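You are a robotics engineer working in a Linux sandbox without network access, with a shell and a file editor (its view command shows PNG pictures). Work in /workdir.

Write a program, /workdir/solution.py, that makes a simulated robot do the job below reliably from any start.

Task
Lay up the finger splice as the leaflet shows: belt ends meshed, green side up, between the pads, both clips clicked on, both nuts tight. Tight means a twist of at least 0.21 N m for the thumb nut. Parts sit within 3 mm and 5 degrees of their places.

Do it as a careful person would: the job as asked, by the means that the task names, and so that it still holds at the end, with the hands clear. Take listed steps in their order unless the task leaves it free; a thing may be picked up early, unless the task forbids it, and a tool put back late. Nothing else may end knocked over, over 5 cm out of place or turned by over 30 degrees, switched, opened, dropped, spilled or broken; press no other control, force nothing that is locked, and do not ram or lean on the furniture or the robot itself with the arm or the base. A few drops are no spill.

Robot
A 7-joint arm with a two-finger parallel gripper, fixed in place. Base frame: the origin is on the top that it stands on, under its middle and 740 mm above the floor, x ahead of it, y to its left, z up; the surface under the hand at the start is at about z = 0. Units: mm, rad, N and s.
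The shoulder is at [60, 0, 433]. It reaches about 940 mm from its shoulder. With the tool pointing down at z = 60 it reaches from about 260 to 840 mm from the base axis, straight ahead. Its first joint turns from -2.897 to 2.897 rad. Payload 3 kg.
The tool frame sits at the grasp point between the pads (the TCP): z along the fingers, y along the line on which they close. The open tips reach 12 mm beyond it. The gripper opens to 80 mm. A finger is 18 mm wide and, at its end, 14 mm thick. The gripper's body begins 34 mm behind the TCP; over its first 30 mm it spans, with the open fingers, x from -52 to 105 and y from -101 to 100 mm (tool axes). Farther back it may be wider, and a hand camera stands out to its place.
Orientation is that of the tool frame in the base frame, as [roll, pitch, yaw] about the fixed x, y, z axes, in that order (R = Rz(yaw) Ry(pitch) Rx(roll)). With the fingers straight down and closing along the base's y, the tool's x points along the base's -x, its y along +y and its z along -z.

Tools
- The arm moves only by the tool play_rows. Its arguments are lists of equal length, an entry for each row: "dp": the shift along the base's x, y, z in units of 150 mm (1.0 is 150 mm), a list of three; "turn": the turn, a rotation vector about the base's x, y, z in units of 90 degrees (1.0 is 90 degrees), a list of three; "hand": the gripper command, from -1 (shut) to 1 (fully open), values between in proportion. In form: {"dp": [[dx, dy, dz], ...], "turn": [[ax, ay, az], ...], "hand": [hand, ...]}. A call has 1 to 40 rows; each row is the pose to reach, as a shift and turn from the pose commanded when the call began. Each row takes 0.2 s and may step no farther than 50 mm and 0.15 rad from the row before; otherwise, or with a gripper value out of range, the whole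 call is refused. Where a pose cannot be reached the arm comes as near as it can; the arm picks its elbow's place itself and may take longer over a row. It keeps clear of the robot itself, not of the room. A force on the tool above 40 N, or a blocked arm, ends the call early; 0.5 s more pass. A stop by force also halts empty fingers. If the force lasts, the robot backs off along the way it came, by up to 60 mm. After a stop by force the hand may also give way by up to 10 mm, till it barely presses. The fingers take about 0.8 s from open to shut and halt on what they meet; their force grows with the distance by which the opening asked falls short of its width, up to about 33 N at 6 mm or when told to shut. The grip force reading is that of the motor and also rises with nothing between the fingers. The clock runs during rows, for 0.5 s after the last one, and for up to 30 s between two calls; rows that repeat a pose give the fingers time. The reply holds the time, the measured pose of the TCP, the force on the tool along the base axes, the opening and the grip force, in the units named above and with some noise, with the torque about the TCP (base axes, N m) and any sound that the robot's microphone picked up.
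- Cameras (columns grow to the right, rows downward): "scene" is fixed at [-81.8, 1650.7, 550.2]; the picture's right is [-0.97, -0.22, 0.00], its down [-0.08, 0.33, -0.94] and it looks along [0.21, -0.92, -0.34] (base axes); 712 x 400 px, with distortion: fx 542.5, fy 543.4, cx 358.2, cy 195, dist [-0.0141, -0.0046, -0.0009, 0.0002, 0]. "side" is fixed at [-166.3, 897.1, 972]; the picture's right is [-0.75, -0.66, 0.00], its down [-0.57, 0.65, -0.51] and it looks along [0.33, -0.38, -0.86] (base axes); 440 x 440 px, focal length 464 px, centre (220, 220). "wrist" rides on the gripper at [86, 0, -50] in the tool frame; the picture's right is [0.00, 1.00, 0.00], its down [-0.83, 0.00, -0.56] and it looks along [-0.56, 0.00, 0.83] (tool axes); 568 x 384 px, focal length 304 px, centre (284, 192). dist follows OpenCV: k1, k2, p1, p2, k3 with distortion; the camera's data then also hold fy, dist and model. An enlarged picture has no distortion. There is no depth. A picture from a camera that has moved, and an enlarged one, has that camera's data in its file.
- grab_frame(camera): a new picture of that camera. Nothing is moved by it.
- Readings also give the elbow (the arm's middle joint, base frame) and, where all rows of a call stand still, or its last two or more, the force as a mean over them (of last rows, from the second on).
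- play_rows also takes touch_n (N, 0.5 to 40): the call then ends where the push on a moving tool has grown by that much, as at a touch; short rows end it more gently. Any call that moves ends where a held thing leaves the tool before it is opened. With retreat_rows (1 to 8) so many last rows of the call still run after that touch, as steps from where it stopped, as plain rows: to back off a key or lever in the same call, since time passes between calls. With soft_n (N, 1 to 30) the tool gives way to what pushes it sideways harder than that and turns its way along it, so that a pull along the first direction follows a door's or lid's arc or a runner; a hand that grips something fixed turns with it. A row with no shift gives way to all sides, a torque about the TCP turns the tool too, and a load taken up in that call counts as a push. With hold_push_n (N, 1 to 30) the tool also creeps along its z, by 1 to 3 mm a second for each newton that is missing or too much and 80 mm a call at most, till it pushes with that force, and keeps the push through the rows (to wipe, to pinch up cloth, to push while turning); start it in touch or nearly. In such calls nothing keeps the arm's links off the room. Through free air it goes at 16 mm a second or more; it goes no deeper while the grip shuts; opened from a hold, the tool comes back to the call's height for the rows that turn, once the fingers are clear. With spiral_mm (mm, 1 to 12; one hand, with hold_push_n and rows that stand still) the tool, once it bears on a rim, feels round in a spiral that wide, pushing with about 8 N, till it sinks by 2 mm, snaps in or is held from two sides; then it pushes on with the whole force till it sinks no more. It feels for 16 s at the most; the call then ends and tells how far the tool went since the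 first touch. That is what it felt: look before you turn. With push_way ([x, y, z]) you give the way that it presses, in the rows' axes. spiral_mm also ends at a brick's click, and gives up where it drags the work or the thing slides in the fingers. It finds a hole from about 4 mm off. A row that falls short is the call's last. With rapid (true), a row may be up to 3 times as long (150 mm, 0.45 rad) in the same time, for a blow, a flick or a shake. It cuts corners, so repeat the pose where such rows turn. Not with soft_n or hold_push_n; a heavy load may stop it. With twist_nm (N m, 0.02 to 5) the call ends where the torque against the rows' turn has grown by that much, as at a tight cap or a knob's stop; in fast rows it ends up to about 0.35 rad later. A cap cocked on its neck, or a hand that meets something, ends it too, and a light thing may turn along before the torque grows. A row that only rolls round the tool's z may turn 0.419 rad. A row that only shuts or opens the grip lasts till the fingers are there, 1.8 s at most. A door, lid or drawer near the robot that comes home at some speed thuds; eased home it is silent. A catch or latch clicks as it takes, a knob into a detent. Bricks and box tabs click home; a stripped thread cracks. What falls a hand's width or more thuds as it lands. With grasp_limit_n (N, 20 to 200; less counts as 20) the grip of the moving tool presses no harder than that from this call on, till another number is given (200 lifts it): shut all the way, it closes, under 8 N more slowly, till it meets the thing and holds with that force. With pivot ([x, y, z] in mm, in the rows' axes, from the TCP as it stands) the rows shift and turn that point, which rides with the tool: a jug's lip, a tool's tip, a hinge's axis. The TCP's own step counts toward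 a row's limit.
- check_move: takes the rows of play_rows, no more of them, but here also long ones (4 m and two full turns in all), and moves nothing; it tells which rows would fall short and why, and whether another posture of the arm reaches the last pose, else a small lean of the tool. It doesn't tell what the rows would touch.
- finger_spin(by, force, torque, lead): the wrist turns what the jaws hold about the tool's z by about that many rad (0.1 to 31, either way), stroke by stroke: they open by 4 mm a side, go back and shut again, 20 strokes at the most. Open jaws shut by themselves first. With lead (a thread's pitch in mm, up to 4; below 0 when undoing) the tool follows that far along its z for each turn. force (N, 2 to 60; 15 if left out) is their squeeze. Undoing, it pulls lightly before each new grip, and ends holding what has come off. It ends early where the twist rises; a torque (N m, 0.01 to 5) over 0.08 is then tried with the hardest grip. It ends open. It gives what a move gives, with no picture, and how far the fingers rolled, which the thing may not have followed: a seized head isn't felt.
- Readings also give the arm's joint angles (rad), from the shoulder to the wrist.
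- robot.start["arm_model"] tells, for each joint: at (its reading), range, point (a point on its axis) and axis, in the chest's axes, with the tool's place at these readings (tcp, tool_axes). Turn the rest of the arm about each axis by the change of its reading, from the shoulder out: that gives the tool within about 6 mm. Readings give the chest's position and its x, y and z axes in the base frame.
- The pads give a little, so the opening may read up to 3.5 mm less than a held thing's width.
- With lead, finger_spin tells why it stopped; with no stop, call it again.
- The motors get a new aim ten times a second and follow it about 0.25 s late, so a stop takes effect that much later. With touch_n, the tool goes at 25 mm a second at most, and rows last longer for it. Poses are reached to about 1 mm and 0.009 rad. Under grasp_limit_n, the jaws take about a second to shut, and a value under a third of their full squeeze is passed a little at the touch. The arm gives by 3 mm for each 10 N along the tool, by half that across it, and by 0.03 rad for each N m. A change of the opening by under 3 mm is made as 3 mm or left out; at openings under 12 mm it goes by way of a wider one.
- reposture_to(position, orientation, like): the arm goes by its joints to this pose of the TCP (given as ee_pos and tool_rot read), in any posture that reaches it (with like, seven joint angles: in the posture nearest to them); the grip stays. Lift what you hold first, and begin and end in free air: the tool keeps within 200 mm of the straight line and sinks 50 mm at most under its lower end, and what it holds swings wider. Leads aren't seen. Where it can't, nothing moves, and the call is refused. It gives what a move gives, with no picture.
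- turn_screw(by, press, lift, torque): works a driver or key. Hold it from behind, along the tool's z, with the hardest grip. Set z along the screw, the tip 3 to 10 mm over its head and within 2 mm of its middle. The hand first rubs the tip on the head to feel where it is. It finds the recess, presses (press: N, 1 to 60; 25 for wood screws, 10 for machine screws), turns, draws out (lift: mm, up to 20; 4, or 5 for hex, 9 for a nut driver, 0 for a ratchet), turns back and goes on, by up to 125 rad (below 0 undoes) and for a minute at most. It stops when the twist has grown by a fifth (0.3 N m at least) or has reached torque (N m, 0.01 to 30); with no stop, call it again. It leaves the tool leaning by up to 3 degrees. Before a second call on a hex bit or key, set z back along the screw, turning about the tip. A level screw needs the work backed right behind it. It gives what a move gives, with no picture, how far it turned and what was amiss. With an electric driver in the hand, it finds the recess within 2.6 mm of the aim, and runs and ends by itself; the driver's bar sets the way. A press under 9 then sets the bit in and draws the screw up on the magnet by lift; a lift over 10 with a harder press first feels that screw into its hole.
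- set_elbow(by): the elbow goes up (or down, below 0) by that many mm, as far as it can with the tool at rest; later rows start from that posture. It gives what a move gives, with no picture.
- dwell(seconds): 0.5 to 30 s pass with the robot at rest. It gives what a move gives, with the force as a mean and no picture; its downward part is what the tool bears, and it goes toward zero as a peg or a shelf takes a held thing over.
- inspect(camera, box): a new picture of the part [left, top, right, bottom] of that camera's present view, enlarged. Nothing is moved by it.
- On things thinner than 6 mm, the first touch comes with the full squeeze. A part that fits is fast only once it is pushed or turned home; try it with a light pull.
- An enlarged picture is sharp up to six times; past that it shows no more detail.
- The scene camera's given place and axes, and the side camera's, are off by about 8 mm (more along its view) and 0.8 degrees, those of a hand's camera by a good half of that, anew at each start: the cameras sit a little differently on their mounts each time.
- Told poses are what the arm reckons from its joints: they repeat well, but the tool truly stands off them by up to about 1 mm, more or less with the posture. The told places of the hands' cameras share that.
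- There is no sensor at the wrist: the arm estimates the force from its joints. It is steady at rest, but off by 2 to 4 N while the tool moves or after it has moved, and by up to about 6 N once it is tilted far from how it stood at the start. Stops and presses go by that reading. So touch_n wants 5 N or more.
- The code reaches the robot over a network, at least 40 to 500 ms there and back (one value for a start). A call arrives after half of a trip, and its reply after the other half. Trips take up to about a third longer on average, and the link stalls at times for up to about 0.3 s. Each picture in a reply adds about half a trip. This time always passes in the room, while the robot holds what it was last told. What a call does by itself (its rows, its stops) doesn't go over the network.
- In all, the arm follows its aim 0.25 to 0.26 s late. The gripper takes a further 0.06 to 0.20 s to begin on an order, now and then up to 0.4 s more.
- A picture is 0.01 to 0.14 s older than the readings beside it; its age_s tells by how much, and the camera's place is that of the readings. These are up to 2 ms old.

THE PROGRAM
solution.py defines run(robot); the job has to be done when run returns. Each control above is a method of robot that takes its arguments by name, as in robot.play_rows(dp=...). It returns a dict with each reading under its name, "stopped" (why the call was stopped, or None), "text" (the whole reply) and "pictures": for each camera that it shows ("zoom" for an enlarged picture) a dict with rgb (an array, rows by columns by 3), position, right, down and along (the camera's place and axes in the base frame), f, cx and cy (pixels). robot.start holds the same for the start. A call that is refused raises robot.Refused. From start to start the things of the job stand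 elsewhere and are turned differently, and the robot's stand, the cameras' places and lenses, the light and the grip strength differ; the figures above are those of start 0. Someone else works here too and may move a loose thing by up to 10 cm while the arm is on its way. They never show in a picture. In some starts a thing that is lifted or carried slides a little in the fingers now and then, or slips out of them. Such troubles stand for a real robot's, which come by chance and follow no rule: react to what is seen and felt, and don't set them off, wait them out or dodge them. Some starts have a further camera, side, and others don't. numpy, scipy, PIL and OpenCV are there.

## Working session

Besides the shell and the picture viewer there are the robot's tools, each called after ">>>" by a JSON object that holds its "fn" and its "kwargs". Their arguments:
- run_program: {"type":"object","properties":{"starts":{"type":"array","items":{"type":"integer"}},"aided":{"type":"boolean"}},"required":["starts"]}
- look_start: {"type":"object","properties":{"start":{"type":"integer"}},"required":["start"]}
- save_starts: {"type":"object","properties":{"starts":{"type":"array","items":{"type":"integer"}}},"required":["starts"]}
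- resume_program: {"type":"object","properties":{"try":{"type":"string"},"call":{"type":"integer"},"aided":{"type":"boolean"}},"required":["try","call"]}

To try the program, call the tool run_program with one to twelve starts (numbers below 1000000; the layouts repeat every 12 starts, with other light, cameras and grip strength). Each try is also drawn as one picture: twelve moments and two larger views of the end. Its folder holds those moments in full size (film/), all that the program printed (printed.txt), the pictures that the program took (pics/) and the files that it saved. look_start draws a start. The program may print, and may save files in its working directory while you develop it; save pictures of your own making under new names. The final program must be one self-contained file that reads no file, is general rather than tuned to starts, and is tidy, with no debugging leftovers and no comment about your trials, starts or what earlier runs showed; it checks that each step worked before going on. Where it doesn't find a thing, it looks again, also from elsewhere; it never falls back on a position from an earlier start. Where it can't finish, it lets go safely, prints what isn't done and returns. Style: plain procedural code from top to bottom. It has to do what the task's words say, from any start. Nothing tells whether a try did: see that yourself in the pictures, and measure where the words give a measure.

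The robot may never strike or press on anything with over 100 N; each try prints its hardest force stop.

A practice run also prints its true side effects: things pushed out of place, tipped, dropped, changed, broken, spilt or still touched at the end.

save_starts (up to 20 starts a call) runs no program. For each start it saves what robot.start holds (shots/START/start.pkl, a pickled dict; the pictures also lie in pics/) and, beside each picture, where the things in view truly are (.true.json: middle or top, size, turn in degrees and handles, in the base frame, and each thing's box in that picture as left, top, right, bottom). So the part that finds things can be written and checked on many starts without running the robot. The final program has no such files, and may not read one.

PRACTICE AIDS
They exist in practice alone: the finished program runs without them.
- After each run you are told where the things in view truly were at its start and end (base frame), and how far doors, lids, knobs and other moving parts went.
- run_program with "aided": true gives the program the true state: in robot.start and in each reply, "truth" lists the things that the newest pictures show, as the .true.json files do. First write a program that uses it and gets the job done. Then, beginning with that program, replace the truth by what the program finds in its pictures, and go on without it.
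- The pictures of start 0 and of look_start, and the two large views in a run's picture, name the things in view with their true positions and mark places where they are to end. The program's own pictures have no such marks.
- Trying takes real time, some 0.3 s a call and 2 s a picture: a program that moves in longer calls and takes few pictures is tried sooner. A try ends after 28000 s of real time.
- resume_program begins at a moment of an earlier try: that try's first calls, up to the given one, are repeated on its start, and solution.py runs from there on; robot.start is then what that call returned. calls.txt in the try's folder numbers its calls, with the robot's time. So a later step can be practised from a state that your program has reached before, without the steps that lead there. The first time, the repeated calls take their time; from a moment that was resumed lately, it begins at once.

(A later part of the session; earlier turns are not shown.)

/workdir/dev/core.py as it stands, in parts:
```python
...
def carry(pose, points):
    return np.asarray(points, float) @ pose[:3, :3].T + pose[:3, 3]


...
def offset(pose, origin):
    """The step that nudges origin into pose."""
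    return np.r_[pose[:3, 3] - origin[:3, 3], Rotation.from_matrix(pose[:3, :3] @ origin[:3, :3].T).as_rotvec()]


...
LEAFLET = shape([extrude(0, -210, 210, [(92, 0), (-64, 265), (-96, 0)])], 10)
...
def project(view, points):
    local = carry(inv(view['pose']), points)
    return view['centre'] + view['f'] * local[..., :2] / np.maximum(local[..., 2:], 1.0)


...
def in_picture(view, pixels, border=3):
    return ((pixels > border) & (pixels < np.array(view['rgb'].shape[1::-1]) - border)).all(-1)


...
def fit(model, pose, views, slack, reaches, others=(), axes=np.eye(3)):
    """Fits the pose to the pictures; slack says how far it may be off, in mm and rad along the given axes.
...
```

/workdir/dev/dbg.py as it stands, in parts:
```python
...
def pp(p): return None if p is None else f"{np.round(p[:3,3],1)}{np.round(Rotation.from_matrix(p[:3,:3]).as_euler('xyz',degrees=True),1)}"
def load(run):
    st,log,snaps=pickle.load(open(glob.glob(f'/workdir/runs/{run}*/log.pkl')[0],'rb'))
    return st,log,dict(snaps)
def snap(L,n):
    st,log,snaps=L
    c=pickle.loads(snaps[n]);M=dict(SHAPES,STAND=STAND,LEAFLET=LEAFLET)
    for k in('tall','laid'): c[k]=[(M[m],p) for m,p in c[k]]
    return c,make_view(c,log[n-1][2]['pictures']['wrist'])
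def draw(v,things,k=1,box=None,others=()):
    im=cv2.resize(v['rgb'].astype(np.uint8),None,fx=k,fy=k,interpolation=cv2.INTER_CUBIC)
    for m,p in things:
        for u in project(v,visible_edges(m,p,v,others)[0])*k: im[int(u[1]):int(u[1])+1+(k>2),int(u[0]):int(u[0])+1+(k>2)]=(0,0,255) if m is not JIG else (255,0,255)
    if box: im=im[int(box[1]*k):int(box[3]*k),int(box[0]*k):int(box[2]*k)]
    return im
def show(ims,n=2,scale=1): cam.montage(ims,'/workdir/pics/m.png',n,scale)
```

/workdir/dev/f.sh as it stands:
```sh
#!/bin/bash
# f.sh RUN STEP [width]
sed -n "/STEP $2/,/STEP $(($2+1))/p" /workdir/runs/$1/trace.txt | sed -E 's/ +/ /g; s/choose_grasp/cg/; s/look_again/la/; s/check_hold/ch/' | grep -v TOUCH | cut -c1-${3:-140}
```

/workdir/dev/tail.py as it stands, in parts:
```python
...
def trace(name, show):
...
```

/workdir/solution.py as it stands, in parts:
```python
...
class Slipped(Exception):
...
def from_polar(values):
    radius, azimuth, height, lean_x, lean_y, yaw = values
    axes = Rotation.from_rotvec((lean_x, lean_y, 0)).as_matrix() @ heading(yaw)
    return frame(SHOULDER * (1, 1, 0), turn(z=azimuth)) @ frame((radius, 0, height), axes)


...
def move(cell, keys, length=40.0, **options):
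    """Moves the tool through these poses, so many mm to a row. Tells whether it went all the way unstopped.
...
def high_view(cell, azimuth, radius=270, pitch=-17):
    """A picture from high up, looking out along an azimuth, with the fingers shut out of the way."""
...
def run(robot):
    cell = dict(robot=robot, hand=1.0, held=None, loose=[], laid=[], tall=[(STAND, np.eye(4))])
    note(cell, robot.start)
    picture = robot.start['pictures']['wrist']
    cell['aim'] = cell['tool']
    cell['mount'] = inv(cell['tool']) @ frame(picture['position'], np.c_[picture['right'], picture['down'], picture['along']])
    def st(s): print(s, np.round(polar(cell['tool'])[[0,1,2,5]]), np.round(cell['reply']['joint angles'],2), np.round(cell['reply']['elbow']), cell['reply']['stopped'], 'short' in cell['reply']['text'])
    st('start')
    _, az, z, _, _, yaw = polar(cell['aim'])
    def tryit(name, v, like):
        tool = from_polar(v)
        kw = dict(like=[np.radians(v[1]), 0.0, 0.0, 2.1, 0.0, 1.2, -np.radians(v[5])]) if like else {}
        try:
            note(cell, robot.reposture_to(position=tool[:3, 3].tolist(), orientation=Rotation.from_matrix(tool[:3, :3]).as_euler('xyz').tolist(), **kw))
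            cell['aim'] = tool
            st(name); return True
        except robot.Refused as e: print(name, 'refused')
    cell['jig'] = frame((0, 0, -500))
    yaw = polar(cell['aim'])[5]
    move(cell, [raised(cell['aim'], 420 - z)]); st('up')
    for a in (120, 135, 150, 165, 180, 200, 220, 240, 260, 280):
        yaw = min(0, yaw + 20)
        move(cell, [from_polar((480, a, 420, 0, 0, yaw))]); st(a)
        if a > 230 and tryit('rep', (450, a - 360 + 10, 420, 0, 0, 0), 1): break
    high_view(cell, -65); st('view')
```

>>> {"fn": "run_program", "kwargs": {"starts": [7]}}

```text
start 7: the program ran to its end; ended at 35 s after 16 calls; force stops 0; side effects: none; picture: runs/032_start7/film.png
truly, at the start (base frame, mm): fingered belt end middle [131.0, 784.0, 17.0], turned -109.0 degrees; silicone pad middle [78.0, 310.0, 5.0], turned -125.0 degrees; fingered belt end middle [201.0, 760.0, 17.0], turned -109.0 degrees; silicone pad middle [192.0, 77.0, 5.0], turned -101.0 degrees; pressure plate middle [372.0, 382.0, 6.0], turned -131.0 degrees; hold-down clip middle [369.0, 687.0, 14.0], turned -95.0 degrees; thumb nut middle [290.0, 155.0, 9.0], turned -4.0 degrees; hold-down clip middle [432.0, 738.0, 9.0], turned -81.0 degrees; thumb nut middle [414.0, 133.0, 9.0], turned -124.0 degrees
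truly, at the end (base frame, mm): fingered belt end middle [131.0, 784.0, 17.0], turned -109.0 degrees; silicone pad middle [78.0, 310.0, 5.0], turned -125.0 degrees; fingered belt end middle [201.0, 760.0, 17.0], turned -109.0 degrees; silicone pad middle [192.0, 77.0, 5.0], turned -101.0 degrees; pressure plate middle [372.0, 382.0, 6.0], turned -131.0 degrees; hold-down clip middle [369.0, 687.0, 14.0], turned -95.0 degrees; thumb nut middle [290.0, 155.0, 9.0], turned -4.0 degrees; hold-down clip middle [432.0, 738.0, 9.0], turned -81.0 degrees; thumb nut middle [414.0, 133.0, 9.0], turned -124.0 degrees
start [ 355.  113.  301. -113.] [ 0.85 -0.89  1.22  2.76  0.98  1.06  1.27] [-148. -121.  653.] None False
up [ 354.  113.  420. -113.] [ 0.87 -1.06  0.94  2.61  0.79  1.41  1.29] [-154. -149.  630.] None False
120 [480. 120. 420. -93.] [ 0.59 -0.9   1.25  2.24  0.87  1.38  0.98] [-177.  -64.  649.] None False
135 [480. 135. 420. -73.] [ 0.86 -0.88  1.25  2.25  0.84  1.36  0.64] [-147. -121.  655.] None False
150 [480. 150. 420. -53.] [ 1.13 -0.86  1.25  2.25  0.83  1.34  0.3 ] [-105. -168.  660.] None False
165 [480. 165. 420. -33.] [ 1.41 -0.83  1.25  2.25  0.8   1.32 -0.03] [ -52. -199.  666.] None False
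180 [ 480. -180.  420.  -13.] [ 1.68 -0.8   1.25  2.25  0.78  1.31 -0.36] [   6. -215.  672.] None False
200 [ 480. -160.  420.    0.] [ 2.02 -0.82  1.25  2.25  0.8   1.32 -0.6 ] [  83. -226.  667.] None False
220 [ 480. -140.  420.   -0.] [ 2.34 -0.88  1.25  2.24  0.85  1.36 -0.63] [ 162. -218.  654.] None False
240 [ 480. -120.  420.   -0.] [ 2.66 -0.95  1.25  2.24  0.9   1.4  -0.67] [ 239. -181.  638.] None False
rep refused
260 [ 480. -100.  420.    0.] [ 2.86 -1.31  1.2   2.2   1.14  1.71 -0.83] [ 324. -158.  542.] None False
rep refused
280 [473. -89. 421.   0.] [ 2.86 -1.73  1.04  2.2   1.38  2.09 -0.94] [ 346. -157.  425.] None True
rep refused
view [338. -65. 598.   0.] [-1.14 -0.48  0.    2.08  0.    1.84 -0.  ] [ 31.  66. 752.] None False
```

```bash
cd /workdir; cat runs/032_start7/calls.txt | tail -8; python3 - <<'E'
t=open('solution.py').read()
i=t.index("    for a in (120, 135")
t=t[:i]+'''    for a in (135, 165, 195, 225, 255):
        yaw = min(0, yaw + 30)
        move(cell, [from_polar((480, a, 420, 0, 0, yaw))]); st(a)
        if a > 150 and any(tryit(f'rep {b}', (338, b, 598, 0, 0.297, 0), 1) for b in (21, -22, -65)): break
    high_view(cell, -65); st('view')
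'''
open('solution.py','w').write(t)
E
```

```text
6 12.1 s play_rows
7 14.3 s play_rows
8 16.4 s play_rows
9 18.5 s play_rows
10 21.8 s play_rows
11 23.7 s play_rows
12 34.5 s reposture_to
13 34.9 s grab_frame
```

>>> {"fn": "run_program", "kwargs": {"starts": [7]}}

```text
start 7: the program ran to its end; ended at 21 s after 25 calls; force stops 0; side effects: none; picture: runs/033_start7/film.png
truly, at the start (base frame, mm): fingered belt end middle [131.0, 784.0, 17.0], turned -109.0 degrees; silicone pad middle [78.0, 310.0, 5.0], turned -125.0 degrees; fingered belt end middle [201.0, 760.0, 17.0], turned -109.0 degrees; silicone pad middle [192.0, 77.0, 5.0], turned -101.0 degrees; pressure plate middle [372.0, 382.0, 6.0], turned -131.0 degrees; hold-down clip middle [369.0, 687.0, 14.0], turned -95.0 degrees; thumb nut middle [290.0, 155.0, 9.0], turned -4.0 degrees; hold-down clip middle [432.0, 738.0, 9.0], turned -81.0 degrees; thumb nut middle [414.0, 133.0, 9.0], turned -124.0 degrees
truly, at the end (base frame, mm): fingered belt end middle [131.0, 784.0, 17.0], turned -109.0 degrees; silicone pad middle [78.0, 310.0, 5.0], turned -125.0 degrees; fingered belt end middle [201.0, 760.0, 17.0], turned -109.0 degrees; silicone pad middle [192.0, 77.0, 5.0], turned -101.0 degrees; pressure plate middle [372.0, 382.0, 6.0], turned -131.0 degrees; hold-down clip middle [369.0, 687.0, 14.0], turned -95.0 degrees; thumb nut middle [290.0, 155.0, 9.0], turned -4.0 degrees; hold-down clip middle [432.0, 738.0, 9.0], turned -81.0 degrees; thumb nut middle [414.0, 133.0, 9.0], turned -124.0 degrees
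start [ 355.  113.  301. -113.] [ 0.85 -0.89  1.22  2.76  0.98  1.06  1.27] [-148. -121.  653.] None False
up [ 354.  113.  420. -113.] [ 0.87 -1.06  0.94  2.61  0.79  1.41  1.29] [-154. -149.  630.] None False
135 [ 369.  117.  420. -109.] [ 0.87 -1.06  0.98  2.56  0.82  1.42  1.21] [-155. -150.  628.] None True
165 [ 369.  117.  420. -109.] [ 0.87 -1.06  0.98  2.56  0.82  1.42  1.21] [-155. -150.  628.] None True
rep 21 refused
rep -22 refused
rep -65 refused
195 [ 369.  117.  420. -109.] [ 0.87 -1.06  0.98  2.56  0.82  1.42  1.21] [-155. -150.  628.] None True
rep 21 refused
rep -22 refused
rep -65 refused
225 [ 369.  117.  420. -109.] [ 0.87 -1.06  0.98  2.56  0.82  1.42  1.21] [-155. -150.  628.] None True
rep 21 refused
rep -22 refused
rep -65 refused
255 [ 369.  117.  420. -109.] [ 0.87 -1.06  0.98  2.56  0.82  1.42  1.21] [-155. -150.  628.] None True
rep 21 refused
rep -22 refused
rep -65 refused
view [ 366.  107.  430. -103.] [ 0.51 -1.29  1.01  2.52  0.94  1.65  0.97] [-228.  -82.  564.] None True
```

```bash
cd /workdir; sed -i 's/for a in (135, 165, 195, 225, 255):/for a in (113, 135, 165, 195, 225, 255):/; s/yaw = min(0, yaw + 30)/yaw = min(0, yaw + 30 * (a > 113))/' solution.py
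```

```text
(no output)
```

>>> {"fn": "run_program", "kwargs": {"starts": [7]}}

```text
start 7: the program ran to its end; ended at 22 s after 8 calls; force stops 0; side effects: none; picture: runs/034_start7/film.png
truly, at the start (base frame, mm): fingered belt end middle [131.0, 784.0, 17.0], turned -109.0 degrees; silicone pad middle [78.0, 310.0, 5.0], turned -125.0 degrees; fingered belt end middle [201.0, 760.0, 17.0], turned -109.0 degrees; silicone pad middle [192.0, 77.0, 5.0], turned -101.0 degrees; pressure plate middle [372.0, 382.0, 6.0], turned -131.0 degrees; hold-down clip middle [369.0, 687.0, 14.0], turned -95.0 degrees; thumb nut middle [290.0, 155.0, 9.0], turned -4.0 degrees; hold-down clip middle [432.0, 738.0, 9.0], turned -81.0 degrees; thumb nut middle [414.0, 133.0, 9.0], turned -124.0 degrees
truly, at the end (base frame, mm): fingered belt end middle [131.0, 784.0, 17.0], turned -109.0 degrees; silicone pad middle [78.0, 310.0, 5.0], turned -125.0 degrees; fingered belt end middle [201.0, 760.0, 17.0], turned -109.0 degrees; silicone pad middle [192.0, 77.0, 5.0], turned -101.0 degrees; pressure plate middle [372.0, 382.0, 6.0], turned -131.0 degrees; hold-down clip middle [369.0, 687.0, 14.0], turned -95.0 degrees; thumb nut middle [290.0, 155.0, 9.0], turned -4.0 degrees; hold-down clip middle [432.0, 738.0, 9.0], turned -81.0 degrees; thumb nut middle [414.0, 133.0, 9.0], turned -124.0 degrees
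start [ 355.  113.  301. -113.] [ 0.85 -0.89  1.22  2.76  0.98  1.06  1.27] [-148. -121.  653.] None False
up [ 354.  113.  420. -113.] [ 0.87 -1.06  0.94  2.61  0.79  1.41  1.3 ] [-154. -149.  630.] None False
113 [ 480.  113.  420. -113.] [ 0.34 -1.21  1.22  2.21  1.07  1.62  1.19] [-235.  -21.  571.] None False
135 [480. 135. 420. -83.] [ 0.73 -1.18  1.23  2.22  1.06  1.59  0.68] [-202. -131.  578.] None False
165 [480. 165. 420. -53.] [ 1.25 -1.2   1.22  2.22  1.07  1.61  0.15] [-104. -245.  573.] None False
rep 21 refused
rep -22 [338. -22. 598.   0.] [-0.39 -0.48  0.    2.08  0.    1.83 -0.01] [ -6.  28. 752.] None False
view [338. -65. 597.   0.] [-1.16 -0.48  0.01  2.08  0.    1.84 -0.01] [ 32.  65. 752.] None False
```

```bash
cd /workdir; dev/f.sh 028_start6 2 | sed -n 5,16p; dev/f.sh 028_start8 2 | sed -n 5,16p;  dev/f.sh 028_start11 8 160| sed -n 5,12p; cat > /tmp/u4.py <<'E'
import sys,re; sys.path.insert(0,'/workdir/dev')
from dbg import *
ims=[]
for r in ('028_start6','028_start8'):
    L=load(r)
    tr=open(f'/workdir/runs/{r}/trace.txt').read()
    d=int(re.findall(r'\[(\d+) \d+s\] FORCED',tr)[-1])
    ns=[n for n in sorted(L[2]) if n>d][:2]; print(r,ns)
    for n in ns:
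        c,v=snap(L,n); ims.append(draw(v,[],1))
show(ims,2)
E
python3 /tmp/u4.py
```

```text
[120 212s] ch True [6.4 0. 5.8][-179.8 -0.1 -0. ] sup 0.98 
[123 219s] FORCED DROP at [ 53.5 -24. 94. ][ 0.5 0.2 -63.8]
[164 306s] find_near belt near [459.2 108. 100. ] -> None (3.6s)
[130 239s] ch True [-6.9 0.1 11. ][-179.9 20. 0.2] sup 0.95 
[132 245s] FORCED DROP at [ 0.7 4.5 109.7][ -5.5 -8.8 -29.1]
[174 335s] find_near belt near [486.2 304. 119.5] -> None (3.9s)
[187 356s] REFUSED reposture_to it found no way there; nothing moved
[189 360s] REFUSED reposture_to it found no way there; nothing moved
[191 364s] REFUSED reposture_to it found no way there; nothing moved
[193 369s] ! play_rows out of reach, approached as far as the arm can: row 9 (row 9: the arm would meet the robot's body; short by 9.0 mm an
[445 826s] tidy_arm done 
[450 836s] find_near nut near [ 4.36 -230.2 9. ] -> [ 46. -276.9 10.3][ 0. 1.5 -46.8] in jig [-404. -45. 9.8][ 0. 1.5 -47. ] off [414.58 52.42] 
[451 836s] cg nut polar [277.4 -92.87 17.78 -1.08 1.04 -13.95] w 29.5 open 52 cost 1.0 final True 
[454 846s] la True [ 46.1 -277.1 10.4][ -0.1 0.9 -46.8] 
[457 852s] grip True opening 29.2 held [ 0.2 -0. 7.5][180. 0.3 120.1] 
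[459 854s] ch True [-1. 0.1 8.6][179. 0.9 120. ] sup 0.90 
[461 860s] FORCED DROP at [-3.6 44.8 88.2][ 0. -0.1 88.5]
[468 870s] find_near nut near [ 445.4 -186.7 97.2] -> [ 395.9 -194.9 25.5][-180. 2.5 -128.7] in jig [-53.8 36.2 25.1][ 180. 2.5 -128.8] off [55.2 55.25] 
028_start6 [128, 130]
028_start8 [138, 140]
```

View /workdir/pics/m.png

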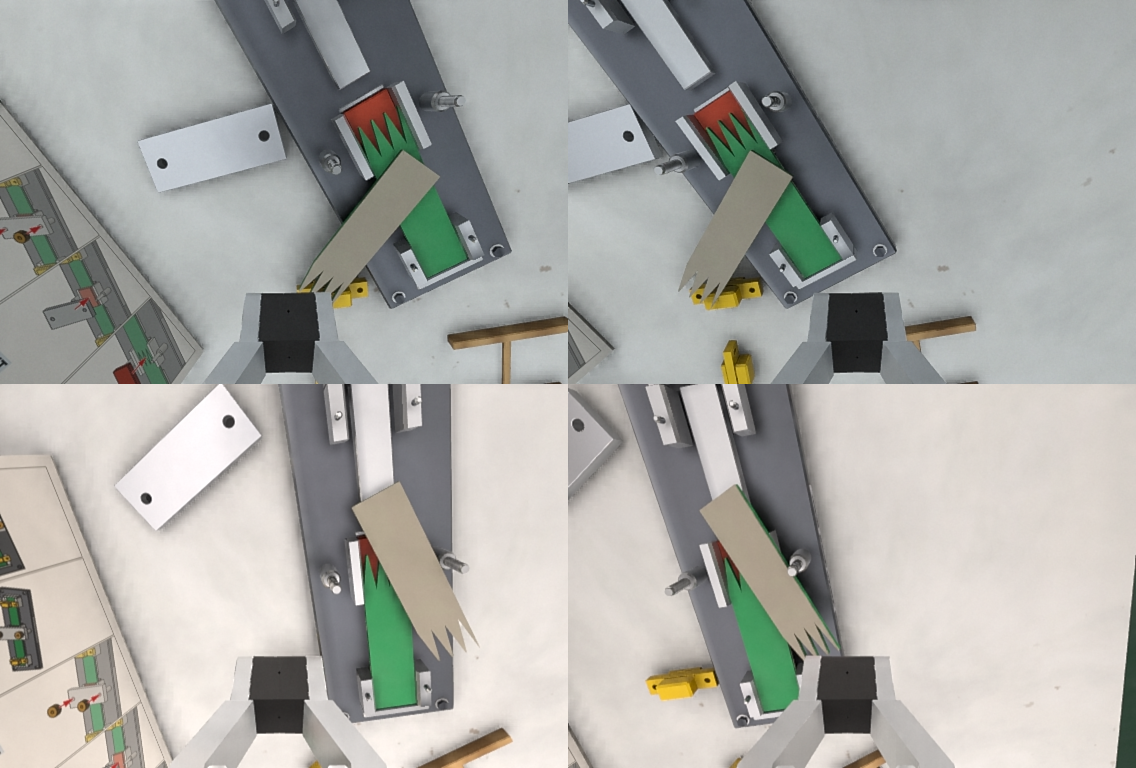

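```bash
cd /workdir; cat > /tmp/u7.py <<'E'
import sys,re; sys.path.insert(0,'/workdir/dev')
from dbg import *
L=load(sys.argv[1])
ns=sorted(L[2]); c0,_=snap(L,ns[-1]); P=[p for m,p in c0['tall'] if m is LEAFLET][0]; print(pp(P))
out=[]
for n in ns:
    c,v=snap(L,n); v['pose']=v['tool']@c0['mount']
    px=project(v,carry(P,LEAFLET['points'])); vis=in_picture(v,px).mean()
    if vis>0.2:
        Q,s=fit(LEAFLET,P,[v],(10,10,.1,.001,.001,.03),(12,8,5,3,2))
        if s>0.5: out.append(f"{n}:{np.round(offset(Q,P)[[0,1,5]]*[1,1,57.3],0)}".replace(' ','').replace('.',','))
print(' '.join(out))
print([(i+1,round(l[2]['time'])) for i,l in enumerate(L[1]) if l[0]=='reposture_to' and not isinstance(l[2],str)])
E
python3 /tmp/u7.py 028_start11; cat /tmp/t24.py | head -40
```

```text
[ 380.3 -510.9  -17.5][-0.1  0.8  6.5]
7:[1,-2,0,] 9:[6,6,1,] 11:[1,2,1,] 20:[-1,2,0,] 22:[11,-12,2,] 54:[-0,3,1,] 88:[0,5,2,] 126:[-5,2,1,] 131:[1,-4,2,] 224:[2,6,2,] 230:[1,-5,2,] 264:[3,-4,2,] 312:[-0,2,1,] 384:[-9,-12,-0,] 466:[0,-3,3,] 470:[0,-2,1,] 474:[-8,-3,1,] 478:[1,-2,1,] 482:[0,-2,1,] 486:[6,-2,1,] 494:[0,-2,1,] 498:[2,-2,1,] 506:[2,-3,3,] 510:[5,-2,1,] 514:[0,-3,3,]
[(2, 4), (4, 6), (6, 8), (8, 10), (123, 217), (194, 348), (243, 449), (346, 638), (399, 742), (417, 776), (445, 826)]
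import sys; sys.path.insert(0,'/workdir/dev')
from dbg import *
from multiprocessing import Pool
RUN=sys.argv[1]
def one(d):
    L=load(d)
    c=pickle.load(open(glob.glob(f'/workdir/runs/{d}/cell_0.pkl')[0],'rb'))
    lf=[p for m,p in c['tall'] if m=='LEAFLET']
    if not lf: return d+' no leaflet'
    lf=lf[0]; out=[]; prev=None
    for n,(name,kw,r) in enumerate(L[1],1):
        if not isinstance(r,dict) or 'ee_pos' not in r: continue
        note(c,r); T=c['tool']; poses=[T]
        if name=='play_rows' and prev is not None: poses+=[nudge(prev,np.r_[np.array(a)*150,np.array(b)*np.pi/2]) for a,b in zip(kw['dp'],kw['turn'])]
        if name=='finger_spin': poses+=[T@frame(axes=turn(z=-a)) for a in range(0,330,20)]
        g=min(gap((hand_shape(round(c['opening'])),p),(LEAFLET,lf)) for p in poses[::2])
        # forearm
        w=backed(T,207)[:3,3]; e=np.array(r['elbow']); P=e+(w-e)*np.linspace(0,1,12)[:,None]
        ga=distance(LEAFLET['faces'],carry(inv(lf),P)).min()
        if g<12 or ga<75: out.append(f'{n}{name[0]}:{g:.0f}/{ga:.0f}')
        prev=T
    return f'{d} {pp(inv(c["jig"])@lf)} '+' '.join(out[:14])
with Pool(4) as P: print('\n'.join(P.map(one,[x.split('/')[-1] for x in sorted(glob.glob(f'/workdir/runs/{RUN}*'))])))
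```

```bash
cd /workdir; wc -l src/*.py; cat src/a_geometry.py src/c_arm.py
```

```text
  180 src/a_geometry.py
  401 src/b_vision.py
  219 src/c_arm.py
   89 src/d_survey.py
  167 src/e_plan.py
  395 src/f_job.py
 1451 total
"""Lay up a finger splice in its jig: pad, two belt ends, two clips, pad, plate and two nuts.

Lengths are in mm and poses are 4 x 4 matrices. Every thing is modelled as a few convex solids,
which serve both to find it in the wrist camera's pictures and to keep the hand clear of it.
What is known about the work cell is kept in one dict, `cell`.
"""
import functools
import itertools

import cv2
import numpy as np
from numpy.linalg import inv, norm
from scipy.ndimage import map_coordinates
from scipy.optimize import least_squares
from scipy.spatial import ConvexHull
from scipy.spatial.transform import Rotation


# ---------------------------------------------------------------- poses

def turn(x=0.0, y=0.0, z=0.0):
    """Rotation by so many degrees about the fixed x, y and z axes, in that order."""
    return Rotation.from_euler('xyz', [x, y, z], degrees=True).as_matrix()


def frame(place=(0, 0, 0), axes=np.eye(3)):
    pose = np.eye(4)
    pose[:3, :3], pose[:3, 3] = axes, place
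    return pose


def carry(pose, points):
    return np.asarray(points, float) @ pose[:3, :3].T + pose[:3, 3]


def nudge(pose, step):
    """The pose shifted by step[:3] and turned about its own origin by the rotation vector step[3:]."""
    return frame(pose[:3, 3] + step[:3], Rotation.from_rotvec(step[3:]).as_matrix() @ pose[:3, :3])


def offset(pose, origin):
    """The step that nudges origin into pose."""
    return np.r_[pose[:3, 3] - origin[:3, 3], Rotation.from_matrix(pose[:3, :3] @ origin[:3, :3].T).as_rotvec()]


def apart(one, other):
    """How much two poses differ, with a degree counted about as a mm."""
    return norm(offset(one, other) * (1, 1, 1, 60, 60, 60))


def raised(pose, height):
    return frame((0, 0, height)) @ pose


def bearing(vector):
    return np.degrees(np.arctan2(vector[1], vector[0]))


def wrap(degrees):
    return (degrees + 180) % 360 - 180


# ---------------------------------------------------------------- solids

def slab(x0, x1, y0, y1, z0, z1, chamfer=0.0):
    corners = np.array(list(itertools.product((x0, x1), (y0, y1), (z0, z1))), float)
    if not chamfer:
        return corners
    inward = np.sign(corners.mean(0) - corners) * chamfer
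    return np.concatenate([corners + inward * keep for keep in 1 - np.eye(3)])


def lathe(x, y, profile, sides=16):
    angles = np.arange(sides) * 2 * np.pi / sides
    return np.array([(x + r * np.cos(a), y + r * np.sin(a), z) for r, z in profile for a in angles])


def extrude(axis, low, high, section):
    return np.array([np.insert(np.array(point, float), axis, end) for end in (low, high) for point in section])


def mirrored(solids, axis):
    return solids + [solid * np.where(np.arange(3) == axis, -1, 1) for solid in solids]


def face_planes(solid):
    planes = []
    for plane in ConvexHull(solid).equations:
        if not any(np.abs(plane - other).max() < 1e-4 for other in planes):
            planes.append(plane)
    return np.array(planes)


def distance(faces, points):
    """A lower bound of each point's distance from the solids with these faces; negative inside."""
    return np.min([(points @ planes[:, :3].T + planes[:, 3]).max(1) for planes in faces], axis=0)


def shape(solids, step, holes=()):
    """A model: its solids, their faces, and points along the edges with the two faces that meet there.

    A hole is (x, y, z, radius, facing) and adds a circle on a level face.
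    """
    faces = [face_planes(solid) for solid in solids]
    rows = []
    for solid, planes in zip(solids, faces):
        on = np.abs(solid @ planes[:, :3].T + planes[:, 3]) < 1e-4
        for i, j in zip(*np.nonzero(np.triu(on.T.astype(int) @ on, 1) >= 2)):
            first, last = solid[on[:, i] & on[:, j]][[0, -1]]
            length = norm(last - first)
            count = max(1, int(length / step))
            rows += [(first + (last - first) * (k + 0.5) / count, (last - first) / length, planes[i, :3], planes[j, :3])
                     for k in range(count)]
    rows = np.array(rows)
    point, _, one, other = rows.transpose(1, 0, 2)
    covered = np.minimum(distance(faces, point + 0.05 * (one - other)), distance(faces, point + 0.05 * (other - one)))
    rows = rows[(covered > 0) | (distance(faces, point + 0.05 * (one + other)) < 0)]
    for x, y, z, radius, facing in holes:
        rim = [(np.cos(a), np.sin(a)) for a in np.arange(20) * np.pi / 10]
        rows = np.r_[rows, [((x + radius * c, y + radius * s, z), (-s, c, 0), (0, 0, facing), (0, 0, 0)) for c, s in rim]]
    corners = np.concatenate(solids)
    return dict(solids=solids, faces=faces, corners=corners, points=rows[:, 0], tangents=rows[:, 1],
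                normals=rows[:, 2:], middle=(corners.min(0) + corners.max(0)) / 2,
                radius=norm(corners.max(0) - corners.min(0)) / 2)


# ---------------------------------------------------------------- the things of the job

def jig_solids():
    """The jig about the middle of its foot, with x along the belt."""
    wall = [(20.5, 16), (29.5, 16), (29.5, 37), (22.5, 37), (20.5, 34)]
    guide = [(20.5, 16), (32.5, 16), (32.5, 37), (22.5, 37), (20.5, 34)]
    end = mirrored([extrude(0, 106, 145, guide), lathe(122, 28, [(2.5, 37), (2.5, 43.2), (1.3, 45)], 8)], 1)
    end += [slab(145.5, 153, -32.5, 32.5, 16, 33, 1.2), slab(46, 145, -14, 14, 16, 26, 0.8),
            slab(28.5, 31.5, -20, 20, 16, 19)]
    side = [extrude(0, -28, 28, wall), lathe(0, 48, [(8, 16), (8, 39.5), (6.5, 41)]),
            lathe(0, 48, [(4, 41), (4, 64.9), (3, 66.4)])]
    return [slab(-175, 175, -66, 66, 0, 16, 2)] + mirrored(end, 0) + mirrored(side, 1)


def belt_solids():
    """A belt end with its three and a half fingers towards +x."""
    pitch = 40 / 3.5
    fingers = [[(47, y - pitch / 2), (47, y + pitch / 2), (79, y + 0.45), (79, y - 0.45)]
               for y in 20 - pitch * np.array([0.5, 1.5, 2.5])]
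    fingers.append([(47, -20), (47, pitch / 2 - 20), (79, -19.55), (79, -20)])
    return [slab(-79, 47, -20, 20, -2.5, 2.5)] + [extrude(2, -2.5, 2.5, outline) for outline in fingers]


@functools.lru_cache(None)
def hand_shape(opening):
    """The hand in the tool frame, with its fingers so far apart."""
    tip = slab(-9, 9, 0, 14, -5.5, 12)
    shank = np.r_[extrude(0, -9, 9, [(6, -5.5), (15, -5.5)]), extrude(0, -11, 11, [(14, -35), (33, -35)])]
    fingers = mirrored([solid + (0, opening / 2, 0) for solid in (tip, shank)], 1)
    body = extrude(1, -101, 101, [(-20, -34), (20, -34), (32, -75), (32, -100), (-32, -100), (-32, -75)])
    camera = extrude(1, -23, 23, [(96, -43), (106, -63), (89, -79), (30, -95), (30, -80), (76, -56)])
    wrist = [lathe(0, 0, [(46, -100), (46, -200)], 8), slab(-30, 30, -88, 0, -140, -105),
             lathe(0, 0, [(55, -150), (85, -175), (85, -250), (50, -265)], 8)]
    return shape(fingers + [body, camera, slab(-52, -30, -16, 16, -85, -47)] + wrist, 7)


JIG = shape(jig_solids(), 3)
JIG_FOOT = shape(jig_solids()[:1], 5)
LEAFLET = shape([extrude(0, -210, 210, [(92, 0), (-64, 265), (-96, 0)])], 10)
STAND = shape([slab(-190, 147, -130, 215, 68, 103), lathe(40, 0, [(100, 100), (90, 500)], 8)], 15)
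SHAPES = {
    'pad': shape([slab(-28, 28, -20, 20, -5, 5, 1.5)], 1.5),
    'belt': shape(belt_solids(), 2),
    'clip': shape([slab(-8.6, 8.6, -18, 18, -14.5, -8.2, 1.1), slab(-8.8, 8.8, -35.7, 35.7, -8.2, 0.4),
                   slab(-9, 9, -17, 17, 0.4, 14.5, 2.2)], 1.5,
                  [(0, y, z, 3, up) for y in (-28, 28) for z, up in ((-8.2, -1), (0.4, 1))]),
    'plate': shape([slab(-24.8, 24.8, -61.8, 61.8, -5.85, 5.85)], 2,
                   [(0, y, 5.85 * up, 4.75, up) for y in (-48, 48) for up in (-1, 1)]),
    'nut': shape([lathe(0, 0, [(14.6, -4), (14.6, 8.9)], 24), lathe(0, 0, [(9.6, -9), (9.6, -4)], 24)], 2,
                 [(0, 0, 8.9 * up, 4.35, up) for up in (-1, 1)]),
}
# The soft pad as it looks in a grip across its length, and across its width.
SQUEEZED_PAD = {56: shape([slab(-26.8, 26.8, -20.2, 20.2, -5, 5, 1.5)], 1.5),
                40: shape([slab(-28.2, 28.2, -18.8, 18.8, -5, 5, 1.5)], 1.5)}
# ---------------------------------------------------------------- the arm

SHOULDER = np.array([60.0, 0.0, 433.0])
DOWN = np.diag([-1.0, 1.0, -1.0])
YAW_LIMITS = (-125, 235)
# Shut fingers whose opening reads less than this hold nothing.
EMPTY = 2.5


class Slipped(Exception):
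    """The held part has left the fingers, near the place given."""


def heading(yaw, pitch=0.0):
    """Tool axes with the camera looking towards yaw; a positive pitch leans the fingers that way too."""
    return turn(y=-pitch, z=yaw) @ DOWN


def backed(tool, length):
    return tool @ frame((0, 0, -length))


def polar(tool):
    """A tool pose as the arm feels it: radius, azimuth, height, two leans and the wrist's yaw."""
    flat = tool[:2, 3] - SHOULDER[:2]
    axes = turn(z=-bearing(flat)) @ tool[:3, :3] @ DOWN
    tilt = np.arccos(np.clip(axes[2, 2], -1, 1))
    lean = np.cross((0, 0, 1), axes[:, 2]) / np.sinc(tilt / np.pi)
    yaw = bearing(Rotation.from_rotvec(-lean).apply(axes[:, 0]))
    return np.array([norm(flat), bearing(flat), tool[2, 3], lean[0], lean[1], (yaw - YAW_LIMITS[0]) % 360 + YAW_LIMITS[0]])


def from_polar(values):
    radius, azimuth, height, lean_x, lean_y, yaw = values
    axes = Rotation.from_rotvec((lean_x, lean_y, 0)).as_matrix() @ heading(yaw)
    return frame(SHOULDER * (1, 1, 0), turn(z=azimuth)) @ frame((radius, 0, height), axes)


def strain(tool):
    """How awkward a tool pose is for the arm; infinite where the wrist is plainly out of reach."""
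    local = carry(inv(backed(tool, 207)), SHOULDER)
    wrist = (-local[2], norm(local[:2]) - 88)
    stretch = norm(wrist)
    if not 235 < stretch < 719:
        return np.inf
    bend = bearing(wrist) - np.degrees(np.arccos((stretch ** 2 + 393 ** 2 - 327 ** 2) / (2 * 393 * stretch))) - 12
    if bend < -29:
        return np.inf
    return max(0, stretch - 700) / 6 + max(0, -15 - bend) / 8 + max(0, abs(polar(tool)[5] - 45) - 115) / 30


def note(cell, reply):
    cell['tool'] = frame(reply['ee_pos'], Rotation.from_euler('xyz', reply['tool_rot']).as_matrix())
    cell['opening'], cell['reply'] = reply['grip_width'], reply
    return reply


def spaced(keys, length, angle=0.13):
    """Poses on straight lines through the keys, in steps no greater than this."""
    poses = []
    for start, end in zip(keys, keys[1:]):
        step = offset(end, start)
        count = max(1, int(np.ceil(max(norm(step[:3]) / length, norm(step[3:]) / angle))))
        poses += [nudge(start, step * (k + 1) / count) for k in range(count)]
    return poses


def as_rows(cell, poses):
    steps = np.array([offset(pose, cell['aim']) for pose in poses])
    for before, step in zip(steps, steps[1:]):
        if norm(step[3:] - before[3:]) > np.pi:
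            step[3:] *= 1 - 2 * np.pi / norm(step[3:])
    return dict(dp=(steps[:, :3] / 150).tolist(), turn=(steps[:, 3:] / (np.pi / 2)).tolist(), hand=[cell['hand']] * len(poses))


def move(cell, keys, length=40.0, **options):
    """Moves the tool through these poses, so many mm to a row. Tells whether it went all the way unstopped.

    Rows count from the commanded pose, which no reply tells. So cell['aim'] keeps track of it: after a stop it
    lies on the rows' line, and what error creeps in is taken out bit by bit with the measured pose.
    """
    poses = spaced([cell['aim']] + keys + keys[-1:], length)
    while poses:
        batch, poses, before = poses[:24], poses[24:], cell['tool']
        reply = note(cell, cell['robot'].play_rows(**as_rows(cell, batch), **options))
        error = offset(cell['tool'], batch[-1])
        if reply['stopped'] or norm(error[:3]) > 6 or norm(error[3:]) > 0.06:
            nearest = min(spaced([cell['aim']] + batch, 0.3), key=lambda pose: apart(pose, cell['tool']))
            cell['aim'] = nearest if apart(nearest, cell['tool']) < 4 else cell['tool']
            check_grip(cell, before)
            return False
        cell['aim'] = nudge(batch[-1], 0.25 * error)
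        check_grip(cell, before)
    return True


def check_grip(cell, before):
    """Raises Slipped if the part went during the last move, or had gone before it."""
    just_now = 'left the tool' in str(cell['reply']['stopped'])
    if cell['held'] and (just_now or cell['opening'] < EMPTY):
        cell['held'] = None
        raise Slipped((cell['tool'] if just_now else before)[:3, 3])


def set_opening(cell, opening):
    """The opening that the fingers take from the next move on."""
    cell['hand'] = float(np.clip(opening / 40 - 1, -1, 1))


def work_fingers(cell, opening):
    set_opening(cell, opening)
    note(cell, cell['robot'].play_rows(**as_rows(cell, [cell['aim']] * 5)))


def reposture(cell, tool):
    """Goes to a pose in free air by the joints, which also brings the elbow back on top.

    Where the arm finds no such way, it goes part of the way by rows and tries again from there.
    """
    _, azimuth, _, _, _, yaw = polar(tool)
    like = [np.radians(azimuth), 0.0, 0.0, 2.1, 0.0, 1.2, -np.radians(yaw)]
    orientation = Rotation.from_matrix(tool[:3, :3]).as_euler('xyz').tolist()
    for share in (0.4, 0.6, 1.0):
        before = cell['tool']
        try:
            reply = note(cell, cell['robot'].reposture_to(position=tool[:3, 3].tolist(), orientation=orientation, like=like))
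        except cell['robot'].Refused:
            move(cell, route(before, from_polar((1 - share) * polar(before) + share * polar(tool)), 0))
            continue
        cell['aim'] = cell['tool'] if reply['stopped'] else tool
        check_grip(cell, before)
        return


def look(cell):
    return make_view(cell, cell['robot'].grab_frame(camera='wrist')['pictures']['wrist'])


# ---------------------------------------------------------------- keeping clear

def gap(one, other):
    """About how far apart two things (model, pose) are, up to 30 mm."""
    least = 30.0
    for (model, pose), (solid, place) in ((one, other), (other, one)):
        points = carry(inv(place) @ pose, model['points'])
        for corners, planes in zip(solid['solids'], solid['faces']):
            near = points[((points > corners.min(0) - least) & (points < corners.max(0) + least)).all(1)]
            if len(near):
                least = min(least, distance([planes], near).min())
    return least


def is_clear(thing, things, margin):
    """Whether a thing keeps this far from the bench and the others; from the tall ones it keeps farther."""
    model, pose = thing
    if carry(pose, model['corners'])[:, 2].min() < min(margin, 1.0):
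        return False
    for other, place in things:
        near = norm(carry(pose, model['middle']) - carry(place, other['middle'])) < model['radius'] + other['radius'] + 30
        if near and gap(thing, (other, place)) < (12 if other is LEAFLET else 5 if other is STAND else margin):
            return False
    return True


def surroundings(cell, but=None):
    """All that the hand has to keep clear of, as (model, pose)."""
    return fixtures(cell) + [(SHAPES[part['kind']], part['pose']) for part in cell['loose'] if part is not but]


def route(start, goal, height):
    """Key poses of a way that rises to this height, swings round the shoulder and sinks to the goal."""
    first, last = polar(start), polar(goal)
    swing = np.abs(last - first)[[1, 5]].max()
    for end in (first, last):
        end[2] = max(end[2], height)
        end[0] = max(end[0], 300) if swing > 15 else end[0]
    count = 1 + int(max(swing / 20, norm(start[:3, 3] - goal[:3, 3]) / 120))
    return [from_polar(first + (last - first) * k / count) for k in range(count + 1)] + [goal]


def clear_route(cell, goal):
    """The lowest way to the goal that is clear for the hand with what it holds, or None."""
    things = surroundings(cell)
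    moving = [(hand_shape(round(cell['opening'])), np.eye(4))]
    moving += [(SHAPES[cell['held']['kind']], cell['held']['pose'])] if cell['held'] else []
    for height in (0, 80, 100, 120, 150, 200, 260, 330):
        keys = route(cell['aim'], goal, height)
        if all(is_clear((model, tool @ pose), things, 8) for tool in keys[:1] + spaced(keys[:-1], 20, 0.2) for model, pose in moving):
            return keys
    return None


def travel(cell, goal):
    keys = clear_route(cell, goal)
    return keys is not None and move(cell, keys, 20 if cell['held'] else 40)


def in_reach(cell, above, tool):
    """Whether the arm, as it stands now, can travel to the one pose and go on to the other."""
    keys = clear_route(cell, above)
    return keys is not None and 'fall short' not in cell['robot'].check_move(**as_rows(cell, keys + [tool]))['text']


def rise(cell):
    """Goes up to a pose that the arm reaches whichever way its wrist is turned."""
    _, azimuth, _, _, _, yaw = polar(cell['aim'])
    if not travel(cell, from_polar((480, azimuth, 340, 0, -0.4, np.clip(yaw, -100, 190)))):
        move(cell, [raised(cell['aim'], 120)])


def tidy_arm(cell):
    """Where the elbow has swung out or the wrist has flipped over, takes the usual posture. Tells whether it had to."""
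    elbow = turn(z=-polar(cell['tool'])[1]) @ (cell['reply']['elbow'] - SHOULDER)
    if abs(elbow[1]) < 110 and abs(cell['reply']['joint angles'][4]) < 1.6:
        return False
    rise(cell)
    _, azimuth, _, _, _, yaw = polar(cell['aim'])
    reposture(cell, from_polar((450, azimuth, 370, 0, 0, np.clip(yaw, -100, 190))))
    return True
```

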